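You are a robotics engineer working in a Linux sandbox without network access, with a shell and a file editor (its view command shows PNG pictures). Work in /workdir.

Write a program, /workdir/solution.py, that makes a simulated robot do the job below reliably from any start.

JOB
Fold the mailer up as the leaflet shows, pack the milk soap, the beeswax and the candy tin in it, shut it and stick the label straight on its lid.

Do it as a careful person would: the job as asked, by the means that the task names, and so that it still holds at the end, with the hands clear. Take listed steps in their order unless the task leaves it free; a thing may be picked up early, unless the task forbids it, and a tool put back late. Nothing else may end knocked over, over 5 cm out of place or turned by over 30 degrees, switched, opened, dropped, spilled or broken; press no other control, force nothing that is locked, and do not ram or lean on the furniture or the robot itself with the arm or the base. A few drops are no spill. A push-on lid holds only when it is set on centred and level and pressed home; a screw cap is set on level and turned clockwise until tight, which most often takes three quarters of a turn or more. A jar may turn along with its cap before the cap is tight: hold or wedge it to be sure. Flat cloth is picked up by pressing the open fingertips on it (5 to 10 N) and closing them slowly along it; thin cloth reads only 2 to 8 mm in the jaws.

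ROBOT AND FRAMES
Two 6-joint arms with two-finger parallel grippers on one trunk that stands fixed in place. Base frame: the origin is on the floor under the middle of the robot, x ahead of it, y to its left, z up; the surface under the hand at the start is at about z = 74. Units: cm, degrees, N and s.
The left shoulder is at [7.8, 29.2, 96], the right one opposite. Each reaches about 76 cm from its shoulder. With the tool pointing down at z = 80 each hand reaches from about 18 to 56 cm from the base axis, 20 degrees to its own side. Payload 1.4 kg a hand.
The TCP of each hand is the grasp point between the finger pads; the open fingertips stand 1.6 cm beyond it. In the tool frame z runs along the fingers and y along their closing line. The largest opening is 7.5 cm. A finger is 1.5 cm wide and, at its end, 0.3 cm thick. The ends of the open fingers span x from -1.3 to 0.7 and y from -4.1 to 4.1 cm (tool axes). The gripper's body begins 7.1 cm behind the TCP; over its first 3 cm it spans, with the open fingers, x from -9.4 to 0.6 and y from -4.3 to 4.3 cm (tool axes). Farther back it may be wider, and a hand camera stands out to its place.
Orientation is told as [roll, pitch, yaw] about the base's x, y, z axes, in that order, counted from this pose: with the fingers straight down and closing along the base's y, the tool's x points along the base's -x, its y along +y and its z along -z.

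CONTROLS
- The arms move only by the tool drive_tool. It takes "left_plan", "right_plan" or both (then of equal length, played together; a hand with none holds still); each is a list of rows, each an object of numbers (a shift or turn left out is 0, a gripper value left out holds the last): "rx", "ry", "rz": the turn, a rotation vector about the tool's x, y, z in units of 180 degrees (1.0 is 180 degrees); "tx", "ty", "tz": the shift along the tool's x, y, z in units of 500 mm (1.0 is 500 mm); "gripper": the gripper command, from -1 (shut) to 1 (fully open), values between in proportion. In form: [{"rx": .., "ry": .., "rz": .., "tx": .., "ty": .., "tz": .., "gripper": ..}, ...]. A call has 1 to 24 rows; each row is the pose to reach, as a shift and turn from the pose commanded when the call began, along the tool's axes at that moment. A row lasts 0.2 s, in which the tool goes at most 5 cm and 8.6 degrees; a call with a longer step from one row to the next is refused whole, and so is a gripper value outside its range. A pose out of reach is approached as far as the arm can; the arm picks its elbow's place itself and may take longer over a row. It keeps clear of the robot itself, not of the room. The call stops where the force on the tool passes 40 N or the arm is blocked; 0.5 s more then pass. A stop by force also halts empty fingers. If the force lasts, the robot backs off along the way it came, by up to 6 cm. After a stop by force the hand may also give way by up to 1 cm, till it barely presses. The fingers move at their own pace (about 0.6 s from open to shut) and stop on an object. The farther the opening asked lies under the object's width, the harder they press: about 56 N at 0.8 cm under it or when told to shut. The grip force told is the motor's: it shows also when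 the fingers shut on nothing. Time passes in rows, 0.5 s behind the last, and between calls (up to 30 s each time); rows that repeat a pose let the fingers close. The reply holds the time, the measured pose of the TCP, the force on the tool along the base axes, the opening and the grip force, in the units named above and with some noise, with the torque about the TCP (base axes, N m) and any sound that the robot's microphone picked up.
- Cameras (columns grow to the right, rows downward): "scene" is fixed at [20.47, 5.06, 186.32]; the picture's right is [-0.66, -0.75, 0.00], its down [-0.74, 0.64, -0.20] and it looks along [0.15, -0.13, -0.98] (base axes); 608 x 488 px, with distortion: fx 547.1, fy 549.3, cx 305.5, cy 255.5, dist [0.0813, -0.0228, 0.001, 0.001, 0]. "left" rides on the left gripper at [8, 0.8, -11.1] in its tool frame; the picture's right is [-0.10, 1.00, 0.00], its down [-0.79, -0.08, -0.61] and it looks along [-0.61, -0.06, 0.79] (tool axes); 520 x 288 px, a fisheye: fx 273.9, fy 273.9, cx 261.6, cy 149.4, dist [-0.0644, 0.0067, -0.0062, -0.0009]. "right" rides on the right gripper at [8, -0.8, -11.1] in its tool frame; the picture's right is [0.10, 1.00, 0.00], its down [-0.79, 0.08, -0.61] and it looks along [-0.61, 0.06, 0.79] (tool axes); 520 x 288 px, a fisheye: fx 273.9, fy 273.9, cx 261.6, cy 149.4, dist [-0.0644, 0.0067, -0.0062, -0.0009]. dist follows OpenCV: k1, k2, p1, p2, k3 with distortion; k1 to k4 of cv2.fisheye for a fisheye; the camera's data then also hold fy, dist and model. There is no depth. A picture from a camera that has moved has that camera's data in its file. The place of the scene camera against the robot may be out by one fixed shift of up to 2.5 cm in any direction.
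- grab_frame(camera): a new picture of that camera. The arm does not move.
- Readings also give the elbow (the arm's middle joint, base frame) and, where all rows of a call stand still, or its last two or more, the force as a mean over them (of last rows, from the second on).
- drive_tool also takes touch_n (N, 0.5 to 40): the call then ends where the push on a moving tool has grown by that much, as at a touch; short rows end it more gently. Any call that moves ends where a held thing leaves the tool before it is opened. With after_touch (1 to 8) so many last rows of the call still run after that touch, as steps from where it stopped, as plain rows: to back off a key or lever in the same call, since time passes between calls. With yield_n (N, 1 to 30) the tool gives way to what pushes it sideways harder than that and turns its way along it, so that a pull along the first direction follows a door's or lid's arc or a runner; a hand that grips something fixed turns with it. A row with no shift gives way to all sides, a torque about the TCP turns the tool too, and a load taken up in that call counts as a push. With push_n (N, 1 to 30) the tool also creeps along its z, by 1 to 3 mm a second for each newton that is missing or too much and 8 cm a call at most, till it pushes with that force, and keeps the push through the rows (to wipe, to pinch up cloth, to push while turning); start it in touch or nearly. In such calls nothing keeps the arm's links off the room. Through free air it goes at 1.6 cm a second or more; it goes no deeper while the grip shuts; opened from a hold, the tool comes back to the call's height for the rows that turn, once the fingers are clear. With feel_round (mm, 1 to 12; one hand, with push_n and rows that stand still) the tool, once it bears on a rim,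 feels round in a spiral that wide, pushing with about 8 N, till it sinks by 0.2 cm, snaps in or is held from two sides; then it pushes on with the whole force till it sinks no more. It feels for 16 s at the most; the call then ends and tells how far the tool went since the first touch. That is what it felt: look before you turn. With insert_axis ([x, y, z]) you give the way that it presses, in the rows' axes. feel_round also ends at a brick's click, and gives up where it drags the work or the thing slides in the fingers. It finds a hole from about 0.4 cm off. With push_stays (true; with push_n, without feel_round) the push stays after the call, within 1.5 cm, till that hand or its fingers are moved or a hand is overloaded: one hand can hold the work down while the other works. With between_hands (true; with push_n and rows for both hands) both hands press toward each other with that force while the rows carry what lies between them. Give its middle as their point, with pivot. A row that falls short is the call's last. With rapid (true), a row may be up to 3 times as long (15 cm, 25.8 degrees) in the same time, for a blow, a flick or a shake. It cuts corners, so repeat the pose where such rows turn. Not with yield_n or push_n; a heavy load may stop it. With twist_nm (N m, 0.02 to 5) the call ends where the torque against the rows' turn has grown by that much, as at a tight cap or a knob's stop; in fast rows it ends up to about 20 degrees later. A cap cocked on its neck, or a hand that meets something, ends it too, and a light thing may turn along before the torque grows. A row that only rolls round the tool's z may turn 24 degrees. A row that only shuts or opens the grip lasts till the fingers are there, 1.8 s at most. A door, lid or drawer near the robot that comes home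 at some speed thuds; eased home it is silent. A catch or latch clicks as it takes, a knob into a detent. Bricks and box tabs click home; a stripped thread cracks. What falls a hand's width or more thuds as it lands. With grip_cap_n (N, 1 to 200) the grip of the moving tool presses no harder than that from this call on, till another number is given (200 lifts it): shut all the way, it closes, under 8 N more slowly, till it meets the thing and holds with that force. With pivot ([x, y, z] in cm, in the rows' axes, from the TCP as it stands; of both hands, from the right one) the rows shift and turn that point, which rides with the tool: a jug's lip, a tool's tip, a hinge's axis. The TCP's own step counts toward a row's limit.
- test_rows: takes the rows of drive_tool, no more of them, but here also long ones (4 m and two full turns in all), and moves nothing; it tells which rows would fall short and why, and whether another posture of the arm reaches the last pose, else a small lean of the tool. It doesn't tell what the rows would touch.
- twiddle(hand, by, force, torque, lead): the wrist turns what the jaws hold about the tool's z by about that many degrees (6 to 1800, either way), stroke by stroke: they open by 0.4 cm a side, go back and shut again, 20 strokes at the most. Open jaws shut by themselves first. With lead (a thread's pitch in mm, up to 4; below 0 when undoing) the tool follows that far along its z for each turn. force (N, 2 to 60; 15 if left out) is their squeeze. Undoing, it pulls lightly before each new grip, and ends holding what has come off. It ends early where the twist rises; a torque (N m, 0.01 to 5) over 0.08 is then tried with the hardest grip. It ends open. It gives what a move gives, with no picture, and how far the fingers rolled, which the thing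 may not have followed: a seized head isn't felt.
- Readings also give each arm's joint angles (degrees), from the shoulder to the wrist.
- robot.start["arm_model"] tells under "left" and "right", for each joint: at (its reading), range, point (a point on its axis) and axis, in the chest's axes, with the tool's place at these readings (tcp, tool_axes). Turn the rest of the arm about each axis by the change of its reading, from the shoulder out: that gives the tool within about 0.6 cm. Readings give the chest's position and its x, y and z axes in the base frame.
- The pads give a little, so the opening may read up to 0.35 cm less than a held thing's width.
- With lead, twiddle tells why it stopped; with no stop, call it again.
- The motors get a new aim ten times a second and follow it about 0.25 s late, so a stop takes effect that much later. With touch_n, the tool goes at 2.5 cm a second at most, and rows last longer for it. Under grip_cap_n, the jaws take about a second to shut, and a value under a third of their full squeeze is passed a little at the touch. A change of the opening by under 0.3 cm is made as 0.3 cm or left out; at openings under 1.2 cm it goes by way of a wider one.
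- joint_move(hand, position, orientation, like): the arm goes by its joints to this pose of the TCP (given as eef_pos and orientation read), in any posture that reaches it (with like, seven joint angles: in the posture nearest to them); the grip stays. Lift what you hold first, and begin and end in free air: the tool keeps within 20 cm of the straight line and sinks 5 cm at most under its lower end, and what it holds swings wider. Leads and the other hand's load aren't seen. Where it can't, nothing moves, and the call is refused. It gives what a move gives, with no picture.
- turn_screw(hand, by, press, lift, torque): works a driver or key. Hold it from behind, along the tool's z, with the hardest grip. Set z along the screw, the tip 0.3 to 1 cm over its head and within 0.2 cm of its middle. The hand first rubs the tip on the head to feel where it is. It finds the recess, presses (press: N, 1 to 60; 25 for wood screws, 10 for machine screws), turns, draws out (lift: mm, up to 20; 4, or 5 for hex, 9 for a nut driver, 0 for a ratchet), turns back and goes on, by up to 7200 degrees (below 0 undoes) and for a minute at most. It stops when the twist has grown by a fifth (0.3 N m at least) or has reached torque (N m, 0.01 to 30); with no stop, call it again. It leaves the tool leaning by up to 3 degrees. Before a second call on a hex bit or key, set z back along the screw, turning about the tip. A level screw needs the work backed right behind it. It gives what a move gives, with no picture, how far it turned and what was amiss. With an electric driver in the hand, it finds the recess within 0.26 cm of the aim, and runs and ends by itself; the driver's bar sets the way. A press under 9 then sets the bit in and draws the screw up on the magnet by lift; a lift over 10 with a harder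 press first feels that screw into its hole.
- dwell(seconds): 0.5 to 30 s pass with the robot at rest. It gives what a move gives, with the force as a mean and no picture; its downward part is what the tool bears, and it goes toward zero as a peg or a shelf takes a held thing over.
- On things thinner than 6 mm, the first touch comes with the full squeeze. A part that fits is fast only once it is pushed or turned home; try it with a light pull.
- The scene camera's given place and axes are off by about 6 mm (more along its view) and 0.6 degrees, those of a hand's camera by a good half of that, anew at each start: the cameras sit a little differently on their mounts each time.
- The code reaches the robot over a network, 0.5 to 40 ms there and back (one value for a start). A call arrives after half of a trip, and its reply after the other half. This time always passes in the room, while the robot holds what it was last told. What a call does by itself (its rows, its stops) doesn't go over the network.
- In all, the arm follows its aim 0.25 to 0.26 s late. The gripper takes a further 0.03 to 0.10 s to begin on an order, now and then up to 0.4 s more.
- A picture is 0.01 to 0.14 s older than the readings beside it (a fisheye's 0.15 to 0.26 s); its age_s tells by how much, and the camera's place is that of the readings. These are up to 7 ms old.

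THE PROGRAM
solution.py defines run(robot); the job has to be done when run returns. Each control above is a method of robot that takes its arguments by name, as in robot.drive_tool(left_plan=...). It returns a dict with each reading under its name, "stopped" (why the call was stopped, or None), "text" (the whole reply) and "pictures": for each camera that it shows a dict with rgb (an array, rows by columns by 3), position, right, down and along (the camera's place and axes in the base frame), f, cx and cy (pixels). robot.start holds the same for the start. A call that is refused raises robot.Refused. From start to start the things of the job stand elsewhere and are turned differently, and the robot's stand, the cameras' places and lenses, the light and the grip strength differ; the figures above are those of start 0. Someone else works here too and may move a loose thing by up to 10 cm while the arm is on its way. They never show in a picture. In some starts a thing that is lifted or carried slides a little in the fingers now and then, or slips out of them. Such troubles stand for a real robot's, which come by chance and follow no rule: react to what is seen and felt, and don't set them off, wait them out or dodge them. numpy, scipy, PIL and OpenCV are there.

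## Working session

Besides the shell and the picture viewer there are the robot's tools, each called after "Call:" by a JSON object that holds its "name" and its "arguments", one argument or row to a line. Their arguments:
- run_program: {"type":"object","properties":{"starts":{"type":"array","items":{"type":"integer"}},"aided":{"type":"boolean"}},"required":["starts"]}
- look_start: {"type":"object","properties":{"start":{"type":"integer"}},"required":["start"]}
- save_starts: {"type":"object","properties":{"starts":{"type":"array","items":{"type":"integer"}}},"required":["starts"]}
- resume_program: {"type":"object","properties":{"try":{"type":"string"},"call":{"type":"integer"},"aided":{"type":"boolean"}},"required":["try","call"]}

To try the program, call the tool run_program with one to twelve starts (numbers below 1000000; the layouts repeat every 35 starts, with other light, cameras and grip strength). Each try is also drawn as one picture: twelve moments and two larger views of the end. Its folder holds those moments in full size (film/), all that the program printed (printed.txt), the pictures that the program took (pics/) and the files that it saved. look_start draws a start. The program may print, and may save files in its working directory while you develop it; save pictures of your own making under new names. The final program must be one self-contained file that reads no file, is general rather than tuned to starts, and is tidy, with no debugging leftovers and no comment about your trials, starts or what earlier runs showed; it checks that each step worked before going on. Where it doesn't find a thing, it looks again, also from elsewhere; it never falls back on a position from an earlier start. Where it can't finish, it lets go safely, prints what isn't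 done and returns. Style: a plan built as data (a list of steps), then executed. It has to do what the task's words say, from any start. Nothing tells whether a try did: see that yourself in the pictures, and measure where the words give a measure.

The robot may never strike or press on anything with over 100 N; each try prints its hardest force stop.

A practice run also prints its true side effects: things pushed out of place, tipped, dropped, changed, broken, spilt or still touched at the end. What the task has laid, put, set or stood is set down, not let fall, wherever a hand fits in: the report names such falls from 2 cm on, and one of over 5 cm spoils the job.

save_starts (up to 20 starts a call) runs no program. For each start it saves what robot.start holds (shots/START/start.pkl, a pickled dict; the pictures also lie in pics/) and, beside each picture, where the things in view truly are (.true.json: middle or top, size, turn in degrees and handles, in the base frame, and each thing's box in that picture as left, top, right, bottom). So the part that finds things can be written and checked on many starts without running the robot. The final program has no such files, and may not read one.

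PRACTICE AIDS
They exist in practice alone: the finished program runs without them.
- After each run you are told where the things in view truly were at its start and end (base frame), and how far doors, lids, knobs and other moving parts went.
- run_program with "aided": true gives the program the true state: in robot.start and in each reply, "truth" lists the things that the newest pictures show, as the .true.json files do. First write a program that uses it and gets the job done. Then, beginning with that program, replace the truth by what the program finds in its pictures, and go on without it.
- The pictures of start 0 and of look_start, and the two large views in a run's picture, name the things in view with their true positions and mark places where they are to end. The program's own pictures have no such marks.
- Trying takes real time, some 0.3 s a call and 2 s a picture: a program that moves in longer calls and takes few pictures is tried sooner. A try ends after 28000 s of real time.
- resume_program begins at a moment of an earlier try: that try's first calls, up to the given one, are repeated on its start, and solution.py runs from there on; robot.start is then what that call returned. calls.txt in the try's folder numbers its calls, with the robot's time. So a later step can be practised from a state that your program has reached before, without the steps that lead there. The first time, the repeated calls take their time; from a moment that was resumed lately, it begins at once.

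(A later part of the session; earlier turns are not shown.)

```bash
cd /workdir; wc -l src/*.py; cat src/10_base.py src/20_arm.py src/30_mailer.py
```

```text
   129 src/10_base.py
   151 src/20_arm.py
   103 src/30_mailer.py
   487 src/40_scripts.py
   371 src/50_planner.py
   347 src/60_vision.py
   124 src/70_robot.py
   440 src/80_job.py
  2152 total
"""Fold a roll-end mailer, pack it, shut it and label it with two arms.

The job is the list PLAN at the end of this file. Each step has an action and a check. An action
builds a script (a list of moves, mostly in the mailer's frame), rehearses it against a model of
the arms and the room, and plays it. Units are cm, degrees and N. In the mailer's frame x points
from the front wall to the lid, y to the left and z up from the table.
"""
from collections import Counter, namedtuple
from functools import partial
from itertools import combinations, product

import cv2
import numpy as np
from scipy import ndimage, sparse
from scipy.sparse.csgraph import dijkstra
from scipy.spatial import KDTree
from scipy.spatial.transform import Rotation

HANDS = ('left', 'right')
SIGN = {'left': 1, 'right': -1}
OTHER = {'left': 'right', 'right': 'left'}
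TABLE = 74.0
X, Y, UP = np.eye(3)
ZERO = np.zeros(3)
LEVEL = np.diag([-1.0, 1.0, -1.0])


class Trouble(Exception):
    """Something did not go as planned: back off, look again and retry."""


# ---------------------------------------------------------------- geometry

def cos_sin(angle):
    return np.cos(np.radians(angle)), np.sin(np.radians(angle))


def heading(angle):
    c, s = cos_sin(angle)
    return np.stack([c, s, 0 * c], -1)


def bearing(vector):
    return np.degrees(np.arctan2(vector[..., 1], vector[..., 0]))


def wrap(angle, period=360):
    return (angle + period / 2) % period - period / 2


def dot(a, b):
    return np.einsum('...i,...i->...', a, b)


def norm(vector):
    return np.sqrt(dot(vector, vector))


def unit(vector):
    vector = np.asarray(vector, float)
    return vector / (norm(vector)[..., None] + 1e-12)


def apply(matrix, vector):
    return np.einsum('...ij,...j->...i', matrix, vector)


def rot(vector):
    """Rotation matrices of rotation vectors."""
    vector = np.radians(vector)
    matrices = Rotation.from_rotvec(vector.reshape(-1, 3)).as_matrix()
    return matrices.reshape(*vector.shape, 3)


def turn_between(a, b):
    """The rotation vector, in the axes a, that takes them to the axes b."""
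    return np.degrees(Rotation.from_matrix(np.swapaxes(a, -1, -2) @ b).as_rotvec())


def frame(site):
    """Axes and origin of a site (x, y, angle) on the table."""
    site = np.asarray(site, float)
    return rot(site[..., 2:] * UP), site * [1, 1, 0] + TABLE * UP


def at_site(site, points):
    axes, origin = frame(site)
    return points @ np.swapaxes(axes, -1, -2) + origin[..., None, :]


def segment_distance(a, b):
    u, v = a[..., 1, :] - a[..., 0, :], b[..., 1, :] - b[..., 0, :]
    w = a[..., 0, :] - b[..., 0, :]
    uu, vv, uv, uw, vw = dot(u, u) + 1e-9, dot(v, v) + 1e-9, dot(u, v), dot(u, w), dot(v, w)
    s = np.clip((uv * vw - uw * vv) / (uu * vv - uv * uv + 1e-9), 0, 1)
    t = np.clip((uv * s + vw) / vv, 0, 1)
    s = np.clip((uv * t - uw) / uu, 0, 1)
    return norm(w + u * s[..., None] - v * t[..., None])


def fit(residual, prior, scale=np.inf, start=None, rounds=6):
    """Robust Gauss-Newton with a zero-mean prior; gives the solution and its information."""
    prior = np.asarray(prior, float)
    x = np.zeros(len(prior)) if start is None else np.array(start, float)
    for _ in range(rounds):
        r = residual(x)
        jacobian = np.stack([(residual(x + d) - r) / 1e-3 for d in 1e-3 * np.eye(len(x))], 1)
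        weighted = jacobian.T / (1 + (r / scale) ** 2)
        information = weighted @ jacobian + np.diag(prior ** -2)
        x = x - np.linalg.solve(information, weighted @ r + x / prior ** 2)
    return x, information


def climb(score, x, steps, levels=4):
    """Pattern search for a maximum, halving the steps at each level."""
    x, steps = np.array(x, float), np.diag(np.array(steps, float))
    best = score(x)
    for _ in range(levels):
        improved = True
        while improved:
            improved = False
            for step in np.r_[steps, -steps]:
                value = score(x + step)
                if value > best:
                    x, best, improved = x + step, value, True
        steps /= 2
    return x, best


# ---------------------------------------------------------------- arms

# A contact point to reach with the tool's axes, the opening, the push to exert there and the
# point's offset from the middle of the fingertips. With a leading dimension it is a track.
Goal = namedtuple('Goal', 'point axes width force offset')
Posture = namedtuple('Posture', 'tip axes pivots spindles')

FINGERTIP = 1.6
WRIST_TO_TIP = np.array([4.4, 0, 16.63 + FINGERTIP])
SHOULDER_OFFSET, UPPER_ARM, FOREARM, FOREARM_KINK, WRIST = 2.0, 26.4, 25.22, 13.76, 7.4
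JOINT_RANGE = np.array([[-148, -88, 2, -88, 2, -118], [173, 118, 175, 88, 178, 118]])
JOINT_STIFFNESS = np.array([80, 80, 80, 10, 10, 10])
JOINT_FRICTION = np.array([0.3, 0.6, 0.35, 0.3, 0.4, 0.35])

# Capsules (end, end, radius) round one finger and round the rest of the hand, in tool axes.
FINGER_HULL = [([0, 0.1, -0.4], [0, 1.6, -7.6], 0.45), ([0, 0.1, -0.4], [-5.8, 0.8, -5.4], 0.45),
               ([-5.8, 0.8, -5.4], [-8.7, 1.2, -7.1], 0.6), ([-8.3, 1, -7.9], [0, 1, -7.9], 1.0)]
HAND_HULL = [([-4.45, 0, -12.1], [-4.45, 0, -15.6], 3.0),
             ([-8, -3.3, -10.1], [-8, 3.3, -10.1], 1.2), ([-1, -3.3, -10.1], [-1, 3.3, -10.1], 1.2),
             ([0, 0, -13.6], [8, 0.8, -14.1], 1.0), ([8.7, 0.8, -13.6], [8.7, 0.8, -13.5], 2.0),
             ([-4.45, 0, -18.2], [-4.45, 0, -17.2], 3.0)]
HULL_RADIUS = np.array([c[2] for c in 2 * FINGER_HULL + HAND_HULL] + [3.2, 2.8, 2.7])
FINGER_ENDS = np.array([c[:2] for c in FINGER_HULL])
TOOL_ENDS = np.r_[FINGER_ENDS, FINGER_ENDS * [1, -1, 1], [c[:2] for c in HAND_HULL]]
TOOL_SPREAD = np.r_[4 * [0.5], 4 * [-0.5], 6 * [0]][:, None, None] * Y
PAST_FINGERS = slice(8, None)


class Arm:
    """Kinematics of one arm. Its readings are off by `error`, which is found by calibration:
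    six joint offsets, a shift and two tilts of the shoulder, and the camera's seat."""

    def __init__(self, hand):
        self.sign = SIGN[hand]
        self.shoulder = np.array([6.0, 30.0 * self.sign, 96.0])
        self.error = np.zeros(17)
        self.seat, self.seat_axes = ZERO, np.eye(3)

    def nominal(self, q):
        """The posture at the joint readings q as the robot itself reckons it."""
        q = np.moveaxis(np.asarray(q, float), -1, 0)
        out = heading(-self.sign * q[0])
        across = np.cross(UP, out)

        def link(angle):
            c, s = cos_sin(angle[..., None])
            return s * out + c * UP

        pitch = q[1] + q[2] + q[3]
        shoulder = self.shoulder + SHOULDER_OFFSET * out
        elbow = shoulder + UPPER_ARM * link(q[1])
        knuckle = elbow + FOREARM * link(q[1] + q[2] - FOREARM_KINK)
        wrist = knuckle + WRIST * link(pitch)
        hinge = link(pitch - 90)
        c, s = cos_sin(q[4][..., None] - 90)
        z = c * link(pitch) + self.sign * s * across
        c, s = cos_sin(self.sign * q[5][..., None])
        x = -c * hinge + s * np.cross(z, hinge)
        axes = np.stack([x, np.cross(z, x), z], -1)
        pivots = np.stack([self.shoulder + 0 * out, shoulder, elbow, knuckle, wrist, wrist], -2)
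        spindles = np.stack([-self.sign * UP + 0 * out, across, across, across,
                             self.sign * hinge, -self.sign * z], -2)
        return Posture(wrist + axes @ WRIST_TO_TIP, axes, pivots, spindles)

    def nominal_joints(self, tip, axes):
        """Joint readings for a pose, and by how much it lies within the arm's reach."""
        z = axes[..., 2]
        wrist = tip - axes @ WRIST_TO_TIP - self.shoulder
        out = heading(bearing(wrist))
        pitch = np.degrees(np.arctan2(dot(z, out), z[..., 2])) % 360
        yaw = np.degrees(np.arcsin(np.clip(self.sign * dot(z, np.cross(UP, out)), -1, 1)))
        c, s = cos_sin(pitch)
        hinge = s[..., None] * UP - c[..., None] * out
        roll = np.arctan2(dot(axes[..., 0], np.cross(z, hinge)), -dot(axes[..., 0], hinge))
        far, high = dot(wrist, out) - SHOULDER_OFFSET - WRIST * s, wrist[..., 2] - WRIST * c
        span = np.hypot(far, high)
        cosine = (span ** 2 - UPPER_ARM ** 2 - FOREARM ** 2) / (2 * UPPER_ARM * FOREARM)
        bend = np.arccos(np.clip(cosine, -1, 1))
        lift = np.degrees(np.arctan2(far, high) - np.arctan2(FOREARM * np.sin(bend),
                                                             UPPER_ARM + FOREARM * np.cos(bend)))
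        elbow = np.degrees(bend) + FOREARM_KINK
        q = [-self.sign * bearing(wrist), lift, elbow, pitch - lift - elbow, yaw + 90,
             self.sign * np.degrees(roll)]
        return np.stack(q, -1), UPPER_ARM + FOREARM - span

    def posture(self, q, error=None):
        """The true posture at the joint readings q."""
        error = self.error if error is None else error
        tip, axes, pivots, spindles = self.nominal(q + error[:6])
        tilt = rot(np.r_[error[9:11], 0])
        shift = self.shoulder + error[6:9] - tilt @ self.shoulder
        return Posture(tip @ tilt.T + shift, tilt @ axes, pivots @ tilt.T + shift,
                       spindles @ tilt.T)

    def camera(self, q, error=None):
        """The true place and axes of the hand's camera."""
        error = self.error if error is None else error
        tip, axes = self.posture(q, error)[:2]
        return tip + axes @ (self.seat + error[11:14]), axes @ rot(error[14:]) @ self.seat_axes

    def camera_joints(self, position, axes):
        """The joint readings behind the pose that the robot gives for the camera."""
        axes = axes @ self.seat_axes.T
        return self.nominal_joints(position - axes @ self.seat, axes)[0]

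    def joints(self, goal):
        """Joint readings at which the hand truly meets the goal, and the reach to spare."""
        tilt = rot(np.r_[self.error[9:11], 0])
        tip = goal.point - apply(goal.axes, goal.offset) - self.error[6:9] - self.shoulder
        q, reach = self.nominal_joints(tip @ tilt + self.shoulder, tilt.T @ goal.axes)
        return q - self.error[:6], reach

    def preload(self, q, goal):
        """How far beyond q the soft joints must be sent to exert the goal's force."""
        _, _, pivots, spindles = self.posture(q)
        levers = np.cross(spindles, goal.point[..., None, :] - pivots) / 100
        return np.degrees(dot(levers, goal.force[..., None, :]) / JOINT_STIFFNESS)

    def parked(self, swing, width=0.0):
        """A goal high above the table, swung out to the arm's own side."""
        out = heading(self.sign * swing)
        return Goal(self.shoulder + 22 * out + 3 * UP, rot(self.sign * swing * UP) @ LEVEL, width,
                    ZERO, ZERO)

    def hull(self, posture, width):
        """The ends of the capsules round the hand, wrist and forearm."""
        tip, axes, pivots, spindles = posture
        local = TOOL_ENDS + TOOL_SPREAD * np.asarray(width, float)[..., None, None, None]
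        tool = np.einsum('...ij,...kej->...kei', axes, local * [1, self.sign, 1])
        elbow, knuckle, wrist = (pivots[..., k, :] for k in (2, 3, 4))
        across, hinge = spindles[..., 3, :], self.sign * spindles[..., 4, :]
        links = [(wrist + 2 * hinge, wrist + 7 * hinge),
                 (knuckle - 2.5 * across, knuckle + 2.5 * across), (elbow, knuckle)]
        links = np.stack([np.stack(ends, -2) for ends in links], -3)
        return np.concatenate([tool + tip[..., None, None, :], links], -3)


def hull_points(hull, count):
    along = np.linspace(0, 1, count)[:, None]
    return hull[..., :1, :] + along * (hull[..., 1:, :] - hull[..., :1, :])


def hull_gap(a, b):
    distance = segment_distance(a[..., :, None, :, :], b[..., None, :, :, :])
    return (distance - HULL_RADIUS[:, None] - HULL_RADIUS).min((-1, -2))


def joint_slack(q):
    return np.minimum(q - JOINT_RANGE[0], JOINT_RANGE[1] - q).min(-1)


# ---------------------------------------------------------------- the things

CARD = 0.28
WALL_X, WALL_Y, EAR_Y, LID_HINGE, TUCK_HINGE, WING_Y = 5.65, 9.33, 9.0, 12.13, 23.12, 8.2
LID_TOP = 6.6
Panel = namedtuple('Panel', 'parent hinge axis outline')
Item = namedtuple('Item', 'length width height place')

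# `place` is where along the mailer's y the item is set down and where it is then nudged to.
ITEMS = {'milk soap': Item(7.2, 4.6, 2.0, (-3.2, -4.8)),
         'beeswax': Item(7.8, 3.0, 1.7, (3.6, 5.6)),
         'candy tin': Item(4.9, 4.9, 1.8, (0.8, 0.8))}
LABEL_SIZE = (9.0, 6.0)
FEEDER_SIZE, FEEDER_BEHIND_LABEL = np.array([12.0, 12.0, 7.5]), 3.8


def cut_panels():
    """The panels of the flat blank, each hinged on its parent."""
    def mirrored(half):
        return half + [(x, -y) for x, y in half[::-1]]

    base = mirrored([(WALL_X, WALL_Y), (-WALL_X, WALL_Y)])
    panels = {
        'base': Panel(None, (0, 0), (0, 0), base),
        'front': Panel('base', (-WALL_X, 0), (0, 1), mirrored(
            [(-WALL_X, 9.1), (-12.1, 9.1), (-12.1, 1.1), (-11.2, 0.5)])),
        'back': Panel('base', (WALL_X, 0), (0, -1), mirrored([(LID_HINGE, 9.1), (WALL_X, 9.1)])),
        'lid': Panel('back', (LID_HINGE, 0), (0, -1), mirrored(
            [(TUCK_HINGE, WING_Y), (LID_HINGE, 8.3)])),
        'tuck': Panel('lid', (TUCK_HINGE, 0), (0, -1), mirrored(
            [(29, 5.8), (28.85, 6.55), (28.45, 7.2), (27.8, 7.6), (27, 7.75), (TUCK_HINGE, 7.75)]))}
    ear = [(5.95, EAR_Y), (11.8, EAR_Y), (11.8, 11.9), (10.45, 14.3), (6.3, 14.3), (5.95, 13.95)]
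    wing = [(12.45, WING_Y), (22.4, WING_Y), (20.5, 13.85), (17.2, 13.85), (15.6, 13),
            (14.2, 11.75), (13, 10.1)]
    inner = [(5.35, 16.52), (5.15, 22.8), (4.15, 22.8), (4.1, 23.05), (1.9, 23.05), (1.85, 22.8)]
    for side, s in SIGN.items():
        def across(half):
            return half + [(-x, y) for x, y in half[::-1]]

        for name, parent, outline in (
                ('front ear', 'front', [(-x, y) for x, y in ear]), ('back ear', 'back', ear),
                ('outer', 'base', across([(5.75, WALL_Y), (5.75, 15.83)])),
                ('top', side + ' outer', across([(5.35, 15.83), (5.35, 16.52)])),
                ('inner', side + ' top', across(inner)), ('wing', 'lid', wing)):
            panels[f'{side} {name}'] = Panel(parent, (0, s * outline[0][1]), (s, 0),
                                             [(x, s * y) for x, y in outline])
    return panels


PANELS = cut_panels()
HINGES = np.array([(*panel.hinge, 0) for panel in PANELS.values()], float)
HINGE_AXES = np.array([(*panel.axis, 0) for panel in PANELS.values()], float)


def fold_panels(angles):
    """Each panel's turn and shift from the flat blank when the creases stand at these angles."""
    turns = rot(HINGE_AXES * [[angles.get(name, 0.0)] for name in PANELS])
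    placed = {None: (np.eye(3), UP * CARD / 2)}
    for (name, panel), turn, hinge in zip(PANELS.items(), turns, HINGES):
        axes, shift = placed[panel.parent]
        placed[name] = axes @ turn, shift + axes @ (hinge - turn @ hinge)
    return placed


def on_panel(name, angles, x, y, z=0.0):
    axes, shift = fold_panels(angles)[name]
    return axes @ [x, y, z] + shift


def trace_outline(outline, spacing):
    """Points along a closed outline, with its direction there and whether they are corners."""
    corners = np.c_[outline, np.zeros(len(outline))]
    points, tangents, starts = [], [], []
    for a, b in zip(corners, np.roll(corners, -1, 0)):
        count = max(1, round(norm(b - a) / spacing))
        points += list(np.linspace(a, b, count, endpoint=False))
        tangents += count * [unit(b - a)]
        starts += [True] + (count - 1) * [False]
    return np.array(points), np.array(tangents), np.array(starts)


def surface_points(angles, spacing=2.0):
    """Points along the rims and across the faces of the mailer."""
    placed, points = fold_panels(angles), []
    for name, panel in PANELS.items():
        rim = trace_outline(panel.outline, spacing)[0]
        face = np.r_[rim, (2 * rim + rim.mean(0)) / 3, (rim[::2] + 2 * rim.mean(0)) / 3]
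        points.append(face @ placed[name][0].T + placed[name][1])
    return np.concatenate(points)


def side_folded(side):
    return {f'{side} {name}': 90 for name in ('front ear', 'back ear', 'outer', 'top', 'inner')}


# The creases' angles at each stage of the leaflet.
FLAT = {}
WALLS_UP = {'front': 85, 'back': 83}
RIGHT_ROLLED = {'front': 90, 'back': 88, **side_folded('right')}
OPEN_BOX = {**RIGHT_ROLLED, 'back': 90, **side_folded('left')}
SHUT_BOX = {**OPEN_BOX, 'lid': 90, 'tuck': 90, 'left wing': 90, 'right wing': 90}
```

```bash
cd /workdir; cat src/40_scripts.py src/50_planner.py
```

```text
# ---------------------------------------------------------------- scripts

# The entries of a script:
Move = namedtuple('Move', 'goals step turn hold options')   # straight through the hands' goals
Travel = namedtuple('Travel', 'hand goal')                  # by a free path; no goal: to rest
Scoop = namedtuple('Scoop', 'hand ahead bite roll undo')    # repeated till the edge is caught
Wait = namedtuple('Wait', 'seconds')
Folded = namedtuple('Folded', 'angles')                     # where the creases should now stand
Glance = namedtuple('Glance', '')                           # the mailer must not have moved
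Holding = namedtuple('Holding', 'hand least most')          # the opening must lie in this range

# One hand's hold on the mailer while the other works: the scripts to take it, to bear down on
# it and to leave it.
Hold = namedtuple('Hold', 'hand take bear leave')


def both(goals, step=4.0, turn=6.5, hold=0, **options):
    return Move(goals, step, turn, hold, options)


def move(hand, *goals, **how):
    return both({hand: list(goals)}, **how)


def shifted(goal, shift):
    return goal._replace(point=goal.point + shift)


def pushing(goal, force):
    return goal._replace(force=np.array(force, float))


def placed_goal(site, goal):
    """A goal given in the frame of a site, in the room's frame."""
    axes, origin = frame(site)
    return goal._replace(point=apply(axes, goal.point) + origin, axes=axes @ goal.axes,
                         force=apply(axes, goal.force))


def pointing(point, along, camera_side, width=0.0, force=ZERO):
    z = unit(along)
    x = unit(camera_side - dot(camera_side, z)[..., None] * z)
    axes = np.stack([x, np.cross(z, x), z], -1)
    return Goal(np.array(point, float), axes, width, np.array(force, float), ZERO)


def leaning(point, toward, tilt, width=0.0, force=ZERO):
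    """Fingers down and tilted so that they point toward a bearing, the camera trailing."""
    c, s = cos_sin(np.asarray(tilt, float)[..., None])
    return pointing(point, s * heading(toward) - c * UP, -heading(toward), width, force)


def stance(origin, ahead, near):
    """Goals for a hand that works along `ahead` (u), with its camera on the `near` side (v).
    `tilt` lays the hand back against u and `lean` toward v; `finger` picks the leading (1) or
    trailing (-1) pad as the contact and `corner` a point along its end."""
    origin, basis = np.array([*origin, 0.0]), np.c_[ahead, near, UP]
    handedness = round(np.linalg.det(basis))
    upright = np.array([[0, 1, 0], [1, 0, 0], [0, 0, -1.0]])

    def goal(u, v, z, tilt=0, lean=0, yaw=0, spin=0, width=0.0, force=ZERO, finger=0, corner=0):
        axes = rot(yaw * UP) @ rot(-tilt * Y) @ rot(-lean * X) @ rot(spin * UP) @ upright
        return Goal(origin + basis @ [u, v, z], basis @ axes * [1, handedness, 1], width,
                    basis @ force, np.array([corner, finger * width / 2 * handedness, 0]))
    return goal


def side_stance(hand, y=WALL_Y):
    return stance((0, SIGN[hand] * y), -SIGN[hand] * Y, -X)


def press(hand, goal, force, height):
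    """Come down on a point from a height and bear on it."""
    return [move(hand, shifted(goal, UP * height), shifted(goal, UP)),
            move(hand, goal, pushing(goal, force), step=0.4)]


def scoop(hand, at, length, v):
    """Get a finger under a flat panel whose edge lies at u = -length: its pad lifts the edge by
    friction, and the hand then rolls back about a corner of the pad till the edge slides up it."""
    def pad(u, z, force=ZERO, pose=(7, 0, 8)):
        return at(u - length, v - 0.7, z, *pose, width=3.8, force=force, finger=-1, corner=-0.7)

    down, push = (0, 0, -4), (5, 0, 0.3)
    bite = [move(hand, pad(-1.2, 3), pad(-1.2, 1.2)),
            move(hand, pad(-1.2, 0), pad(-1.2, 0, down), pad(0.1, 0, down), pad(0.1, 0, (5, 0, -4)),
                 pad(0.1, 0, push), pad(0.2, 1.3, push), step=0.4)]
    roll = move(hand, pad(0.2, 1.3, push, (38, 23, -2)), turn=5)
    ahead = pad(1, 0).point - pad(0, 0).point
    return [Travel(hand, pad(-1.2, 4)), Scoop(hand, ahead, bite, roll, move(hand, pad(-2, 3))),
            move(hand, at(1.5 - length, v, 1.2, 48, 10, width=3.8, finger=-1), step=0.6)]


def arc(at, v, radius, tilts, **pose):
    """Goals behind a wall that is hinged at u = 0 and stands at some angle."""
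    def goal(angle, push=0.0):
        c, s = cos_sin(angle)
        return at(-radius * c - 0.45 * s, v, radius * s - 0.45 * c + CARD / 2,
                  np.interp(angle, *tilts), force=(push * s, 0, push * c), **pose)
    return goal


def swing(hand, behind, start, end, push):
    angles = np.linspace(start, end, 9)[1:]
    return move(hand, behind(start), *[behind(a, push) for a in angles], step=1.2, hold=2)


def ease_off(hand, behind, start, end):
    return move(hand, *[behind(a) for a in np.linspace(start, end, 6)], step=2)


def crease(hand, behind, start):
    """Fold a wall far over and hold it there, so that it springs back to about upright."""
    return [swing(hand, behind, start, 131, 5.5),
            move(hand, behind(140, 10.5), behind(148, 13), step=1.2, hold=2), Wait(6),
            ease_off(hand, behind, 148, 75)]


# Pairs of notches in the flat blank's outline that take a fingertip each: x, y and the way out.
NOTCHES = [((6.3, 14.8, 45), (-6.3, -14.8, -135)), ((-6.3, 14.8, 135), (6.3, -14.8, -45)),
           ((23.3, 8.4, 50), (-11.7, 0, 180)), ((23.3, -8.4, -50), (-11.7, 0, 180))]


def in_notches(arms, notches, site, out=0.0, z=0.0, squeeze=0.0, down=0.0):
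    """In the room's frame: the left and the right fingertip in two notches of the blank."""
    points = at_site(site, np.array([(x, y, z) + out * heading(way) for x, y, way in notches]))
    points, goals = np.moveaxis(points, -2, 0), {}
    for hand, point, opposite in zip(HANDS, points, points[::-1]):
        away = point - arms[hand].shoulder
        goals[hand] = leaning(point, bearing(away), np.clip(2.2 * (norm(away[..., :2]) - 40), 0, 36),
                              0.0, squeeze * unit(opposite - point) - down * UP)
    return goals


def slide_blank(arms, notches, sites):
    def through(*poses, **how):
        goals = [in_notches(arms, notches, *pose) for pose in poses]
        return both({hand: [goal[hand] for goal in goals] for hand in HANDS}, **how)

    first, last = sites[0], sites[-1]
    return [*[Travel(*pair) for pair in in_notches(arms, notches, first, 2, 5).items()], Glance(),
            through((first, 2, 1.2)),
            through((first, 2, 0), (first, 2, 0, 0, 3), (first, 0, 0, 3, 3), step=0.5),
            through(*[(site, 0, 0, 3, 3) for site in sites[1:]], step=1.5, hold=1),
            through((last, 0, 0, 0, 3), (last, 1.1), (last, 1.1, 2), step=1),
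            through((last, 1.1, 6))]


# For the front and back walls the mailer lies across the robot, its lid to the left.
AT_FRONT, AT_BACK = stance((-WALL_X, 0), X, Y), stance((WALL_X, 0), -X, Y)
FROM_FRONT, FROM_BACK = stance((0, 0), X, Y), stance((0, 0), -X, Y)


def lift_front_wall():
    far = FROM_BACK(-10, 3, CARD, 30, spin=90, width=7.5)
    near = FROM_BACK(-1, 3, CARD, 35, spin=90, width=7.5)
    behind = arc(AT_FRONT, 3, 4.9, ([0, 60], [48, 42]), width=3.8, finger=-1)
    return [Travel('left', shifted(far, 4 * UP)), Glance(), *press('left', far, (-2, 0, -16), 4),
            *scoop('right', AT_FRONT, 6.45, 3),
            move('left', far, shifted(far, 2 * UP), step=1), *press('left', near, (-2, 0, -22), 2),
            swing('right', behind, 15, 58, 5), ease_off('right', behind, 58, 20),
            move('right', *[AT_FRONT(u, 3, z, 48, width=3.8, finger=-1)
                            for u, z in ((-9, 2), (-10, 6))]),
            move('left', near, shifted(near, 5 * UP)), Folded({'front': 25})]


def base_hold():
    goal = FROM_FRONT(-2.5, 0, CARD, 54)
    out = [FROM_FRONT(u, 0, z, 54) for u, z in ((-2.5, 1), (-6, 6), (-14, 7))]
    return Hold('right', [Travel('right', shifted(goal, 6 * UP)), Glance()],
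                press('right', goal, (1, 0, -22), 6), [move('right', goal, *out, step=2.5)])


def lift_back_wall():
    """Raise the back wall by the far end of the lid till a finger fits behind it."""
    def under_tuck(angle, push=0.0):
        sag = min(1, angle / 20)
        x, _, z = on_panel('tuck', {'back': angle, 'lid': 14 * sag, 'tuck': 4 * sag}, 26.3, 0, -0.4)
        c, s = cos_sin(angle + 16)
        return AT_BACK(WALL_X - x, 0, z, np.interp(angle, [0, 100], [48, 30]), 22, width=4.5,
                       finger=-1, force=(push * s, 0, push * c))

    return [*scoop('left', AT_BACK, 23.35, 0),
            move('left', *[under_tuck(a, 1.3) for a in np.linspace(5, 110, 12)], step=2.5, hold=2),
            move('left', *[under_tuck(a) for a in np.linspace(95, 48, 4)],
                 AT_BACK(-20, 0, 21, 40, 25, width=4.5, finger=-1), AT_BACK(-22, 0, 12, 55, 25)),
            Folded({'back': 50})]


def fold_back_wall():
    behind = arc(AT_BACK, 0, 5.3, ([40, 90, 135, 160], [62, 50, 25, 15]), lean=15)
    return [Travel('left', AT_BACK(-15, 0, 7, 62, 20)), move('left', AT_BACK(-12, 0, 6, 62, 15)),
            *crease('left', behind, 32),
            move('left', AT_BACK(-9, 0, 6, 45, 15), AT_BACK(-16, 0, 12, 35, 15)),
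            Folded({'back': 83})]


def fold_front_wall():
    inside = FROM_BACK(-2, 0, CARD, 1, 18)
    behind = arc(AT_FRONT, 0, 5.2, ([30, 130], [55, 48]))
    return [Travel('left', FROM_BACK(3, 1, 9, 3, 22)), Glance(),
            move('left', FROM_BACK(3, 0, 3, 3, 18)), *press('left', inside, (-2, 0, -20), 2),
            Travel('right', AT_FRONT(-9, 0, 4, 55)), move('right', AT_FRONT(-8, 0, 1, 55)),
            *crease('right', behind, 12), move('right', AT_FRONT(-10, 0, 9, 45)),
            Folded({'front': 85}), move('left', inside, shifted(inside, 2 * UP),
                                        FROM_BACK(1, 1, 10, 3, 22))]


# From here on the mailer faces the robot, and one hand holds it by the front wall.
def wall_grip(hand, z=3.8, width=0.0):
    return stance((-WALL_X, 0), X, SIGN[hand] * Y)(0, 4, z, 0, 28, width=width)


def wall_hold(hand):
    grip = wall_grip(hand)
    take = [Travel(hand, wall_grip(hand, 10, 4)), Glance(), move(hand, wall_grip(hand, width=4)),
            move(hand, grip, hold=3, grip_cap_n=200), Holding(hand, 0.08, 0.8)]
    leave = [move(hand, grip), move(hand, wall_grip(hand, width=3), hold=2),
             move(hand, wall_grip(hand, 10, 3))]
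    return Hold(hand, take, [move(hand, grip, pushing(grip, -18 * UP), step=0.5)], leave)


def carry(hand, sites):
    """In the room's frame: lift the front wall a little and take the mailer through the sites."""
    first, last = (placed_goal(site, wall_grip(hand)) for site in (sites[0], sites[-1]))
    lifted = [placed_goal(site, wall_grip(hand, 4.6)) for site in sites]
    return [move(hand, first, *lifted, last, step=1.5, turn=5)]


def fold_ears(hand):
    at, script = side_stance(hand, EAR_Y), []
    for k, name, poses in ((-1, 'back', ([50, 50, 38], [15, 20, 36], [0, -8, -18])),
                           (1, 'front', ([50, 50, 48], [0, 0, 10], [0, 0, 0]))):
        def behind(angle, push=0.0, radius=4.2):
            c, s = cos_sin(angle)
            normal = np.array([s, -k * c, 0])
            point = np.array([-radius * c, k * (5.75 - radius * s), 3.3]) - 0.6 * normal
            return at(*point, *[np.interp(angle, [0, 90, 155], p) for p in poses],
                      force=push * normal)

        script += [Travel(hand, at(-11, k * 11, 4, 48, 10 - 12 * k)), move(hand, behind(-62)),
                   move(hand, *[behind(a, 2.5) for a in np.linspace(-45, 155, 12)],
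                        step=1.5, hold=12),
                   move(hand, behind(120), behind(75), behind(65, radius=7), step=2.5),
                   Folded({f'{hand} {name} ear': 85})]
    return script


def right_back_wall(hand):
    """Folding the ears knocks the back wall outward; push it upright again."""
    at = side_stance(hand, EAR_Y)
    return [Travel(hand, at(-6, -14, 7, 52, 25)), move(hand, at(1.5, -14, 6.5, 52, 25)),
            move(hand, at(1.5, -8.6, 5.5, 54, 15), at(1.5, -6.4, 5.5, 54, 10, force=(0, 2.5, 0)),
                 step=1.5, hold=3),
            move(hand, at(1.5, -9, 5.5, 54, 15), at(-8, -9, 7, 52, 15)), Folded({'back': 87})]


def lift_side_wall(hand):
    at = side_stance(hand)
    behind = arc(at, 1, 10.5, ([0, 100], [48, 30]), lean=22, width=4.5, finger=-1)
    return [*scoop(hand, at, 13.47, 1.5), swing(hand, behind, 8, 100, 1.8),
            ease_off(hand, behind, 100, 35),
            move(hand, at(-13, 1, 8, 45, 22, width=4.5, finger=-1),
                 at(-17, 1, 7, 58, 22, width=3)), Folded({hand + ' outer': 45})]


def roll_side_wall(hand):
    """The leading finger rolls the inner wall over while the trailing one backs the outer wall."""
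    at = side_stance(hand)
    behind = arc(at, 1, 10.5, ([0, 100], [58, 58]), lean=22, width=3, finger=1)
    script = [Travel(hand, at(-15, 1, 7, 58, 22, width=3)),
              move(hand, at(-12, 1, 5, 58, 22, width=3, finger=1)),
              swing(hand, behind, 32, 90, 1.8)]
    for angle, tilt, width in ((25, 58, 7.4), (45, 54, 7.4), (70, 46, 7.4), (90, 38, 7.4),
                               (115, 28, 6.2), (135, 18, 4.8), (155, 8, 3.2), (180, 0, 0)):
        c, s = cos_sin(angle)
        push = 3 * min(1, (180 - angle) / 60)
        goal = at(0.3 + 4.6 * s - 0.2 * c if width else 0.35, 1, 6.6 + 4.6 * c, tilt, 26,
                  width=width, finger=1, force=(push * c, 0, -push * s))
        script.append(move(hand, goal, step=1.2, hold=2))
    return script + [move(hand, goal._replace(width=3), hold=2),
                     move(hand, at(0.35, 4, 10, 0, 26, width=3)), Folded(side_folded(hand))]


def click_side_wall(hand):
    top = side_stance(hand)(0.35, 0.5, 6.9, 0, 8, spin=90)
    return [Travel(hand, shifted(top, 3 * UP)), Glance(), *press(hand, top, -14 * UP, 3),
            move(hand, pushing(top, -24 * UP), hold=3), move(hand, top, shifted(top, 3 * UP))]


def item_grip(item, lean, back=0.0):
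    """In an item's frame: the open fingers on either side of it, or drawn back from there."""
    goal = leaning(0.8 * UP, 0, lean, item.width + 2.4)
    return shifted(goal, -back * goal.axes[:, 2])


def pick_up(item, lean, squeeze):
    shut = item_grip(item, lean)._replace(width=0.0)
    holding = Holding('left', item.width - 0.7, item.width + 0.5)
    return [move('left', item_grip(item, lean, 2.5)), move('left', item_grip(item, lean), step=0.8),
            move('left', shut, hold=6, grip_cap_n=squeeze), holding,
            move('left', shifted(shut, 3 * UP), step=0.8), holding]


def set_down(item, lean):
    shut = item_grip(item, lean)._replace(width=0.0)
    return [Travel('left', shifted(shut, 3 * UP)), move('left', shut, step=0.7, hold=1),
            move('left', item_grip(item, lean), hold=3), move('left', item_grip(item, lean, 6))]


def rake(item, tilt, camera_side):
    """Reach over a far item, with x pointing away from the shoulder, and draw it nearer."""
< truncated lines 313-587 >
...+ np.r_[heading(self.label[2])[:2] * (FEEDER_BEHIND_LABEL - 1.2), 0]
        return np.minimum(distance, block_distance(points, feeder, FEEDER_SIZE + 2.4 * X))

    def clearance(self, hull, parts=slice(None)):
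        around = (self.distance(hull_points(hull, 4)).min(-1) - HULL_RADIUS)[..., parts].min(-1)
        above = (hull[..., 2].min(-1) - TABLE - HULL_RADIUS)[..., PAST_FINGERS].min(-1)
        return np.minimum(around - 0.5, above + 0.5)

    def loose_clearance(self, hull, without=None):
        """How far hulls keep from the mailer and the items."""
        points = hull_points(hull, 6)
        distance = self.card.query(points, distance_upper_bound=10)[0]
        for name in self.items.keys() - {without}:
            distance = np.minimum(distance, block_distance(points, self.items[name], ITEMS[name][:3]))
        return (distance.min(-1) - HULL_RADIUS).min(-1)

    def trunk_clearance(self, hull):
        outside = np.maximum(hull[..., 0] - self.TRUNK_FRONT, hull[..., 2] - self.TRUNK_TOP)
        return (outside.min(-1) - HULL_RADIUS).min(-1)

    def hand_slack(self, hand, goal, parts=slice(None)):
        """The slack of one arm at goals in the room's frame, and its true and commanded hulls."""
        arm = self.arms[hand]
        q, reach = arm.joints(goal)
        sent = q + arm.preload(q, goal)
        true, told = arm.hull(arm.posture(q), goal.width), arm.hull(arm.nominal(sent), goal.width)
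        bent = (np.minimum(q, sent)[..., 2] - FOREARM_KINK - 12) / 6
        off_table = goal.point[..., 0] - self.near - 0.5 + 5 * np.maximum(
            goal.point[..., 2] - TABLE - 1, 0)
        slacks = [reach + 0.5, bent, (joint_slack(sent) - 1) / 3, (joint_slack(q) - 1) / 3,
                  self.clearance(true, parts), self.trunk_clearance(told), off_table]
        return np.min(np.broadcast_arrays(*slacks), 0), true, told

    def hands_slack(self, goals, parts=slice(None)):
        """The slack of one hand, or of both and between them, at goals in the room's frame."""
        slacks, *hulls = zip(*[self.hand_slack(*pair, parts) for pair in goals.items()])
        slack = np.min(slacks, 0)
        alive = slack > -1
        if len(goals) == 2 and alive.any():
            for left, right in hulls:
                slack[alive] = np.minimum(slack[alive], hull_gap(left[alive], right[alive]) + 0.3)
        return slack

    def slack(self, rows, sites, parts=slice(None)):
        """The slack of a script's moments (columns) with its frame at each of the sites."""
        sites = np.atleast_2d(np.asarray(sites, float))
        slack = np.zeros((len(sites), len(rows)))
        for hands in {frozenset(row) for row in rows}:
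            columns = [k for k, row in enumerate(rows) if row.keys() == hands]
            goals = {hand: stack([rows[k][hand] for k in columns]) for hand in hands}
            slack[:, columns] = in_batches(
                lambda some: self.hands_slack({hand: placed_goal(some[:, None], goal)
                                               for hand, goal in goals.items()}, parts),
                sites, 1500 // len(columns) + 1)
        return slack

    def mailer_slack(self, sites):
        """How well the mailer stands on the table at the sites, clear of the things round it."""
        card, base = surface_points(self.angles, 4.0), np.c_[PANELS['base'].outline, np.zeros(4)]
        around = in_batches(lambda some: self.distance(at_site(some, card)).min(-1), sites, 300)
        return np.minimum(around - 0.7, at_site(sites, base)[..., 0].min(-1) - self.near)


def course(arm, start, end, shares):
    """Goals on the way between two postures; the fingertips go evenly round the shoulder."""
    tips = arm.posture(np.array([start, end])).tip - arm.shoulder
    swing, radius, height = (np.interp(shares, [0, 1], ends) for ends in
                             (bearing(tips), norm(tips[:, :2]), tips[:, 2]))
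    points = arm.shoulder + radius[:, None] * heading(swing) + height[:, None] * UP
    axes = arm.posture(start + shares[:, None] * (end - start)).axes
    return Goal(points, axes, np.zeros(len(shares)), 0 * points, 0 * points)


def find_way(room, hand, start, goal, other_hull):
    """A short track through free air: the cheapest chain of courses between scattered stops."""
    arm, random = room.arms[hand], np.random.default_rng(0)

    def toll(track):
        slack, hull, _ = room.hand_slack(hand, track._replace(width=max(start.width, goal.width)))
        free = np.min([room.loose_clearance(hull), room.clearance(hull) + 1,
                       track.point[:, 2] - TABLE, hull_gap(hull, other_hull) - 0.5], 0)
        return (0.3 * np.maximum(3.5 - free, 0) ** 2 + 30 * np.maximum(0.7 - free, 0)
                + 200 * np.maximum(-slack, 0))

    ends, resting = arm.joints(stack([start, goal]))[0], arm.joints(arm.parked(45))[0]
    stops = course(arm, *ends, np.clip(random.uniform(-1, 2, 150), 0, 1))
    scatter = random.uniform([-14, -14, -2], [8, 14, 20], (150, 3)) - 6 * stops.axes[..., 2]
    stops = shifted(stops, scatter * random.uniform(0.15, 1, (150, 1)))
    q = np.r_[ends, [resting], arm.joints(stops)[0][np.argsort(toll(stops) // 2, stable=True)[:60]]]
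    tips = arm.posture(q).tip
    rows = np.maximum(norm(tips[:, None] - tips) / 4.2, abs(q[:, None] - q).max(-1) / 7)

    def leg(a, b, per_row):
        return course(arm, q[a], q[b], np.linspace(0, 1, int(per_row * rows[a, b]) + 2)[1:])

    cost, checked = rows + 1, set()
    while len(checked) < 250:
        chain = walk_back(dijkstra(cost, indices=0, return_predecessors=True)[1], 1)
        fresh = set(zip(chain, chain[1:])) - checked
        if not fresh:
            break
        for a, b in fresh:
            cost[a, b] += toll(leg(a, b, 2))[:-1].sum() + (b != 1) * toll(leg(b, b, 1))[0]
        checked |= fresh
    else:
        known = np.zeros_like(cost)
        known[tuple(zip(*checked))] = 1
        chain = walk_back(dijkstra(cost + 1e4 * (1 - known), indices=0, return_predecessors=True)[1], 1)
    track = Goal(*map(np.concatenate, zip(*[leg(a, b, 1) for a, b in zip(chain, chain[1:])])))
    widths = np.linspace(start.width, goal.width, len(track.point) + 1)[1:]
    return [*map(Goal._make, zip(*track._replace(width=widths)))][:-1] + [goal]


class Routes:
    """The cheapest ways to take the mailer anywhere else. A grip gives the hands' goals with
    the mailer at a site; on the way it may be changed for another."""
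    STEP = np.array([2.5, 2.5, 12.0])
    REGRIP = 15

    def __init__(self, room, grips):
        self.corner = np.r_[(room.site[:2] - [22, -22]) % self.STEP[:2] + [22, -22],
                            room.site[2] - 180]
        self.shape = np.array([15, 21, 31])
        sites = self.corner + self.STEP * np.indices(self.shape).reshape(3, -1).T
        standing = room.mailer_slack(sites)
        open_ = standing > min(-3, room.mailer_slack(room.site[None])[0] - 1)
        self.toll = np.full((len(grips), len(sites)), np.inf)
        for toll, grip in zip(self.toll, grips):
            slack = in_batches(lambda some: room.hands_slack(grip(some)), sites[open_], 1500)
            toll[open_] = np.where(slack > -1, 1 + 4 * np.maximum(1 - slack, 0) ** 2
                                   + 3 * np.maximum(1.5 - standing[open_], 0) ** 2, np.inf)
        nodes = np.arange(self.toll.size).reshape(-1, *self.shape)
        links = [(along[:-1], along[1:], 1) for along in (np.moveaxis(nodes, k, 0) for k in (1, 2, 3))]
        links += [(a, b, self.REGRIP) for a, b in combinations(nodes, 2)]
        a, b, length = (np.concatenate([np.broadcast_to(link[k], link[0].shape).ravel()
                                        for link in links]) for k in range(3))
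        weights = length * (self.toll.flat[a] + self.toll.flat[b]) / 2
        passable = np.isfinite(weights)
        graph = sparse.csr_matrix((weights[passable], (a[passable], b[passable])), 2 * [nodes.size])
        starts = self.cell(room.site) + len(sites) * np.arange(len(grips))
        costs, self.previous, _ = dijkstra(graph, False, starts, True, min_only=True)
        self.sites, self.costs = sites, costs.reshape(self.toll.shape)

    def cell(self, sites):
        offsets = sites - self.corner
        offsets[..., 2] %= 360
        cells = np.clip(np.round(offsets / self.STEP).astype(int), 0, self.shape - 1)
        return np.ravel_multi_index(cells.T, self.shape)

    def cost(self, sites):
        return self.costs[:, self.cell(sites)].min(0)

    def legs(self, target):
        """The way to the target as (number of the grip, sites) for each grip that it takes."""
        cell = self.cell(target)
        last = self.costs[:, cell].argmin() * len(self.sites) + cell
        grips, cells = np.divmod(walk_back(self.previous, last), len(self.sites))
        sites = self.sites[cells]
        sites = np.r_[sites, [[*target[:2], sites[-1, 2] + wrap(target[2] - sites[-1, 2])]]]
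        grips = np.r_[grips, grips[-1]]
        changes = np.flatnonzero(np.diff(grips)) + 1
        return [(grip, self.straightened(grip, some))
                for grip, some in zip(grips[np.r_[0, changes]], np.split(sites, changes))]

    def straightened(self, grip, sites):
        way, at = [sites[0]], 0
        while at < len(sites) - 1:
            for to in range(len(sites) - 1, at, -1):
                count = int(2 * abs((sites[to] - sites[at]) / self.STEP).max()) + 2
                line = np.linspace(sites[at], sites[to], count)
                tolls = [self.toll[grip, self.cell(way)].max() for way in (line, sites[at:to + 1])]
                if tolls[0] <= tolls[1] + 1:
                    break
            way, at = way + list(line[1:]), to
        return np.array(way)


def choose_site(room, rows, facing, routes):
    """The site near which a script has the most slack, if it is not too far to get to; and that
    slack. The script's moments are tried on all sites only once they have proved to be tight."""
    steps = np.array([2.0, 2.0, 6.0])
    shape = (13, 22, 11)
    sites = [32, -16, facing - 30] + steps * np.indices(shape).reshape(3, -1).T
    cost = routes.cost(sites)
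    if not np.isfinite(cost).any():
        raise Trouble('the hands find no way to move the mailer')
    slack, tried = np.clip(room.mailer_slack(sites), -3, 1), set()
    while True:
        nearby = ndimage.uniform_filter(slack.reshape(shape), 3, mode='nearest').ravel()
        best = np.argmax(slack + nearby - 0.005 * cost - 0.002 * abs(sites[:, 2] - facing))
        around = sites[best] + np.r_[[ZERO], np.diag(steps), -np.diag(steps)]
        tight = set(room.slack(rows, around).argmin(1)) - tried
        if not tight:
            return sites[best], slack[best]
        tried |= tight
        alive = slack > -3
        slack[alive] = room.slack([rows[k] for k in tight], sites[alive]).min(1).clip(-3, slack[alive])


def trodden(room, tracks):
    """The points of the table that the hands come near on their (hand, goals)."""
    points = []
    for hand, goals in tracks:
        hull = hull_points(room.hand_slack(hand, goals)[1], 4)
        points.append(hull[hull[..., 2] - HULL_RADIUS[:, None] < TABLE + 3.5])
    return np.concatenate(points)


def choose_grip(room, name, leans):
    """The item's site, turned the way that the left hand can take it, and the hand's lean."""
    item, site = ITEMS[name], room.items[name]
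    turns = np.arange(0, 360, 15 if item.length == item.width else 180)
    choices = [(site + turn * UP, lean) for turn, lean in product(turns, leans)]
    goals = stack([placed_goal(site, item_grip(item, lean, back))
                   for site, lean in choices for back in (0, 8)])
    slack, hull, _ = room.hand_slack('left', goals)
    slack = np.minimum(slack, room.loose_clearance(hull, name) + 0.7).reshape(-1, 2).min(1)
    outward = bearing(site - room.arms['left'].shoulder)
    awkward = [abs(lean - 30) / 50 + abs(wrap(site[2] - outward)) / 300 for site, lean in choices]
    best = np.argmax(np.minimum(slack, 1.5) - awkward - 10 * (slack < 0))
    return choices[best] if slack[best] >= 0 else None


def choose_parking(room, name, lean, busy):
    """A place for an item off the busy part of the table, where it is easily taken up again."""
    places = np.array(list(product(np.arange(room.near + 6, room.near + 42, 2),
                                   np.arange(22, room.left - 6, 2), [TABLE])))
    sites = np.c_[places[:, :2], bearing(places - room.arms['left'].shoulder)]
    rows = [{'left': item_grip(ITEMS[name], angle, back)} for angle in (lean, 30) for back in (0, 8)]
    apart = [norm(places[:, :2] - site[:2]) - 9.5 for other, site in room.items.items() if other != name]
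    fit_for_it = np.min([room.slack(rows, sites).min(1), room.card.query(places)[0] - 7, *apart], 0)
    score = (np.minimum(busy.query(places[:, :2])[0], 9) + 10 * np.minimum(fit_for_it - 0.5, 0)
             + 0.1 * places[:, 1] - 0.03 * norm(places[:, :2] - room.items[name][:2]))
    return sites[score.argmax()]


def viewing(arm, aim, toward, zenith, distance, spin, off_axis=28):
    """Goals at which a hand's camera looks at a point past the open fingers."""
    view = leaning(aim, toward, zenith).axes
    axes = view @ rot(np.multiply.outer(spin, UP)) @ rot(off_axis * Y)
    points = aim - np.asarray(distance)[..., None] * view[..., 2] - apply(axes, arm.seat)
    return Goal(points, axes, 7.5 + 0 * points[..., 0], 0 * points, 0 * points)


def overlook(room, hand, aim):
    """A view from well above a point."""
    ways = np.array(list(product(range(-90, 91, 30), (10, 25, 40, 55), [42], range(-180, 180, 30))))
    goals = viewing(room.arms[hand], np.array(aim), *ways.T, off_axis=20)
    slack, hull, _ = room.hand_slack(hand, goals)
    best = np.argmax(np.minimum(slack, room.loose_clearance(hull) - 2).clip(max=2) - ways[:, 1] / 100)
    return Goal(*(part[best] for part in goals))


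def choose_views(room, hand, aim, count, taken):
    """Views of a point from postures unlike one another and unlike those already taken."""
    arm, random = room.arms[hand], np.random.default_rng(len(taken))
    goals = viewing(arm, aim, *random.uniform([-180, 0, 29, -180], [180, 52, 40, 180], (3000, 4)).T)
    slack, hull, _ = room.hand_slack(hand, goals)
    q = arm.joints(goals)[0]
    free = np.flatnonzero((slack > 2.5) & (goals.point[:, 2] > TABLE + 12)
                          & (arm.sign * hull[..., 1].min((-1, -2)) > -28))
    if len(free) < count:
        raise Trouble(f'the {hand} hand finds no view of the table')
    scale, chosen = 1 / q[free].std(0), []
    for _ in range(count):
        others = np.array([arm.joints(arm.parked(0))[0], *taken, *q[chosen]])
        novelty = norm((q[free, None] - others) * scale).min(1)
        detour = abs(q[free] - (q[chosen[-1]] if chosen else others[0])).max(1)
        chosen.append(free[np.argmax(novelty - np.maximum(detour - 70, 0) / 20)])
    return [Goal(*(part[k] for part in goals)) for k in chosen]
```

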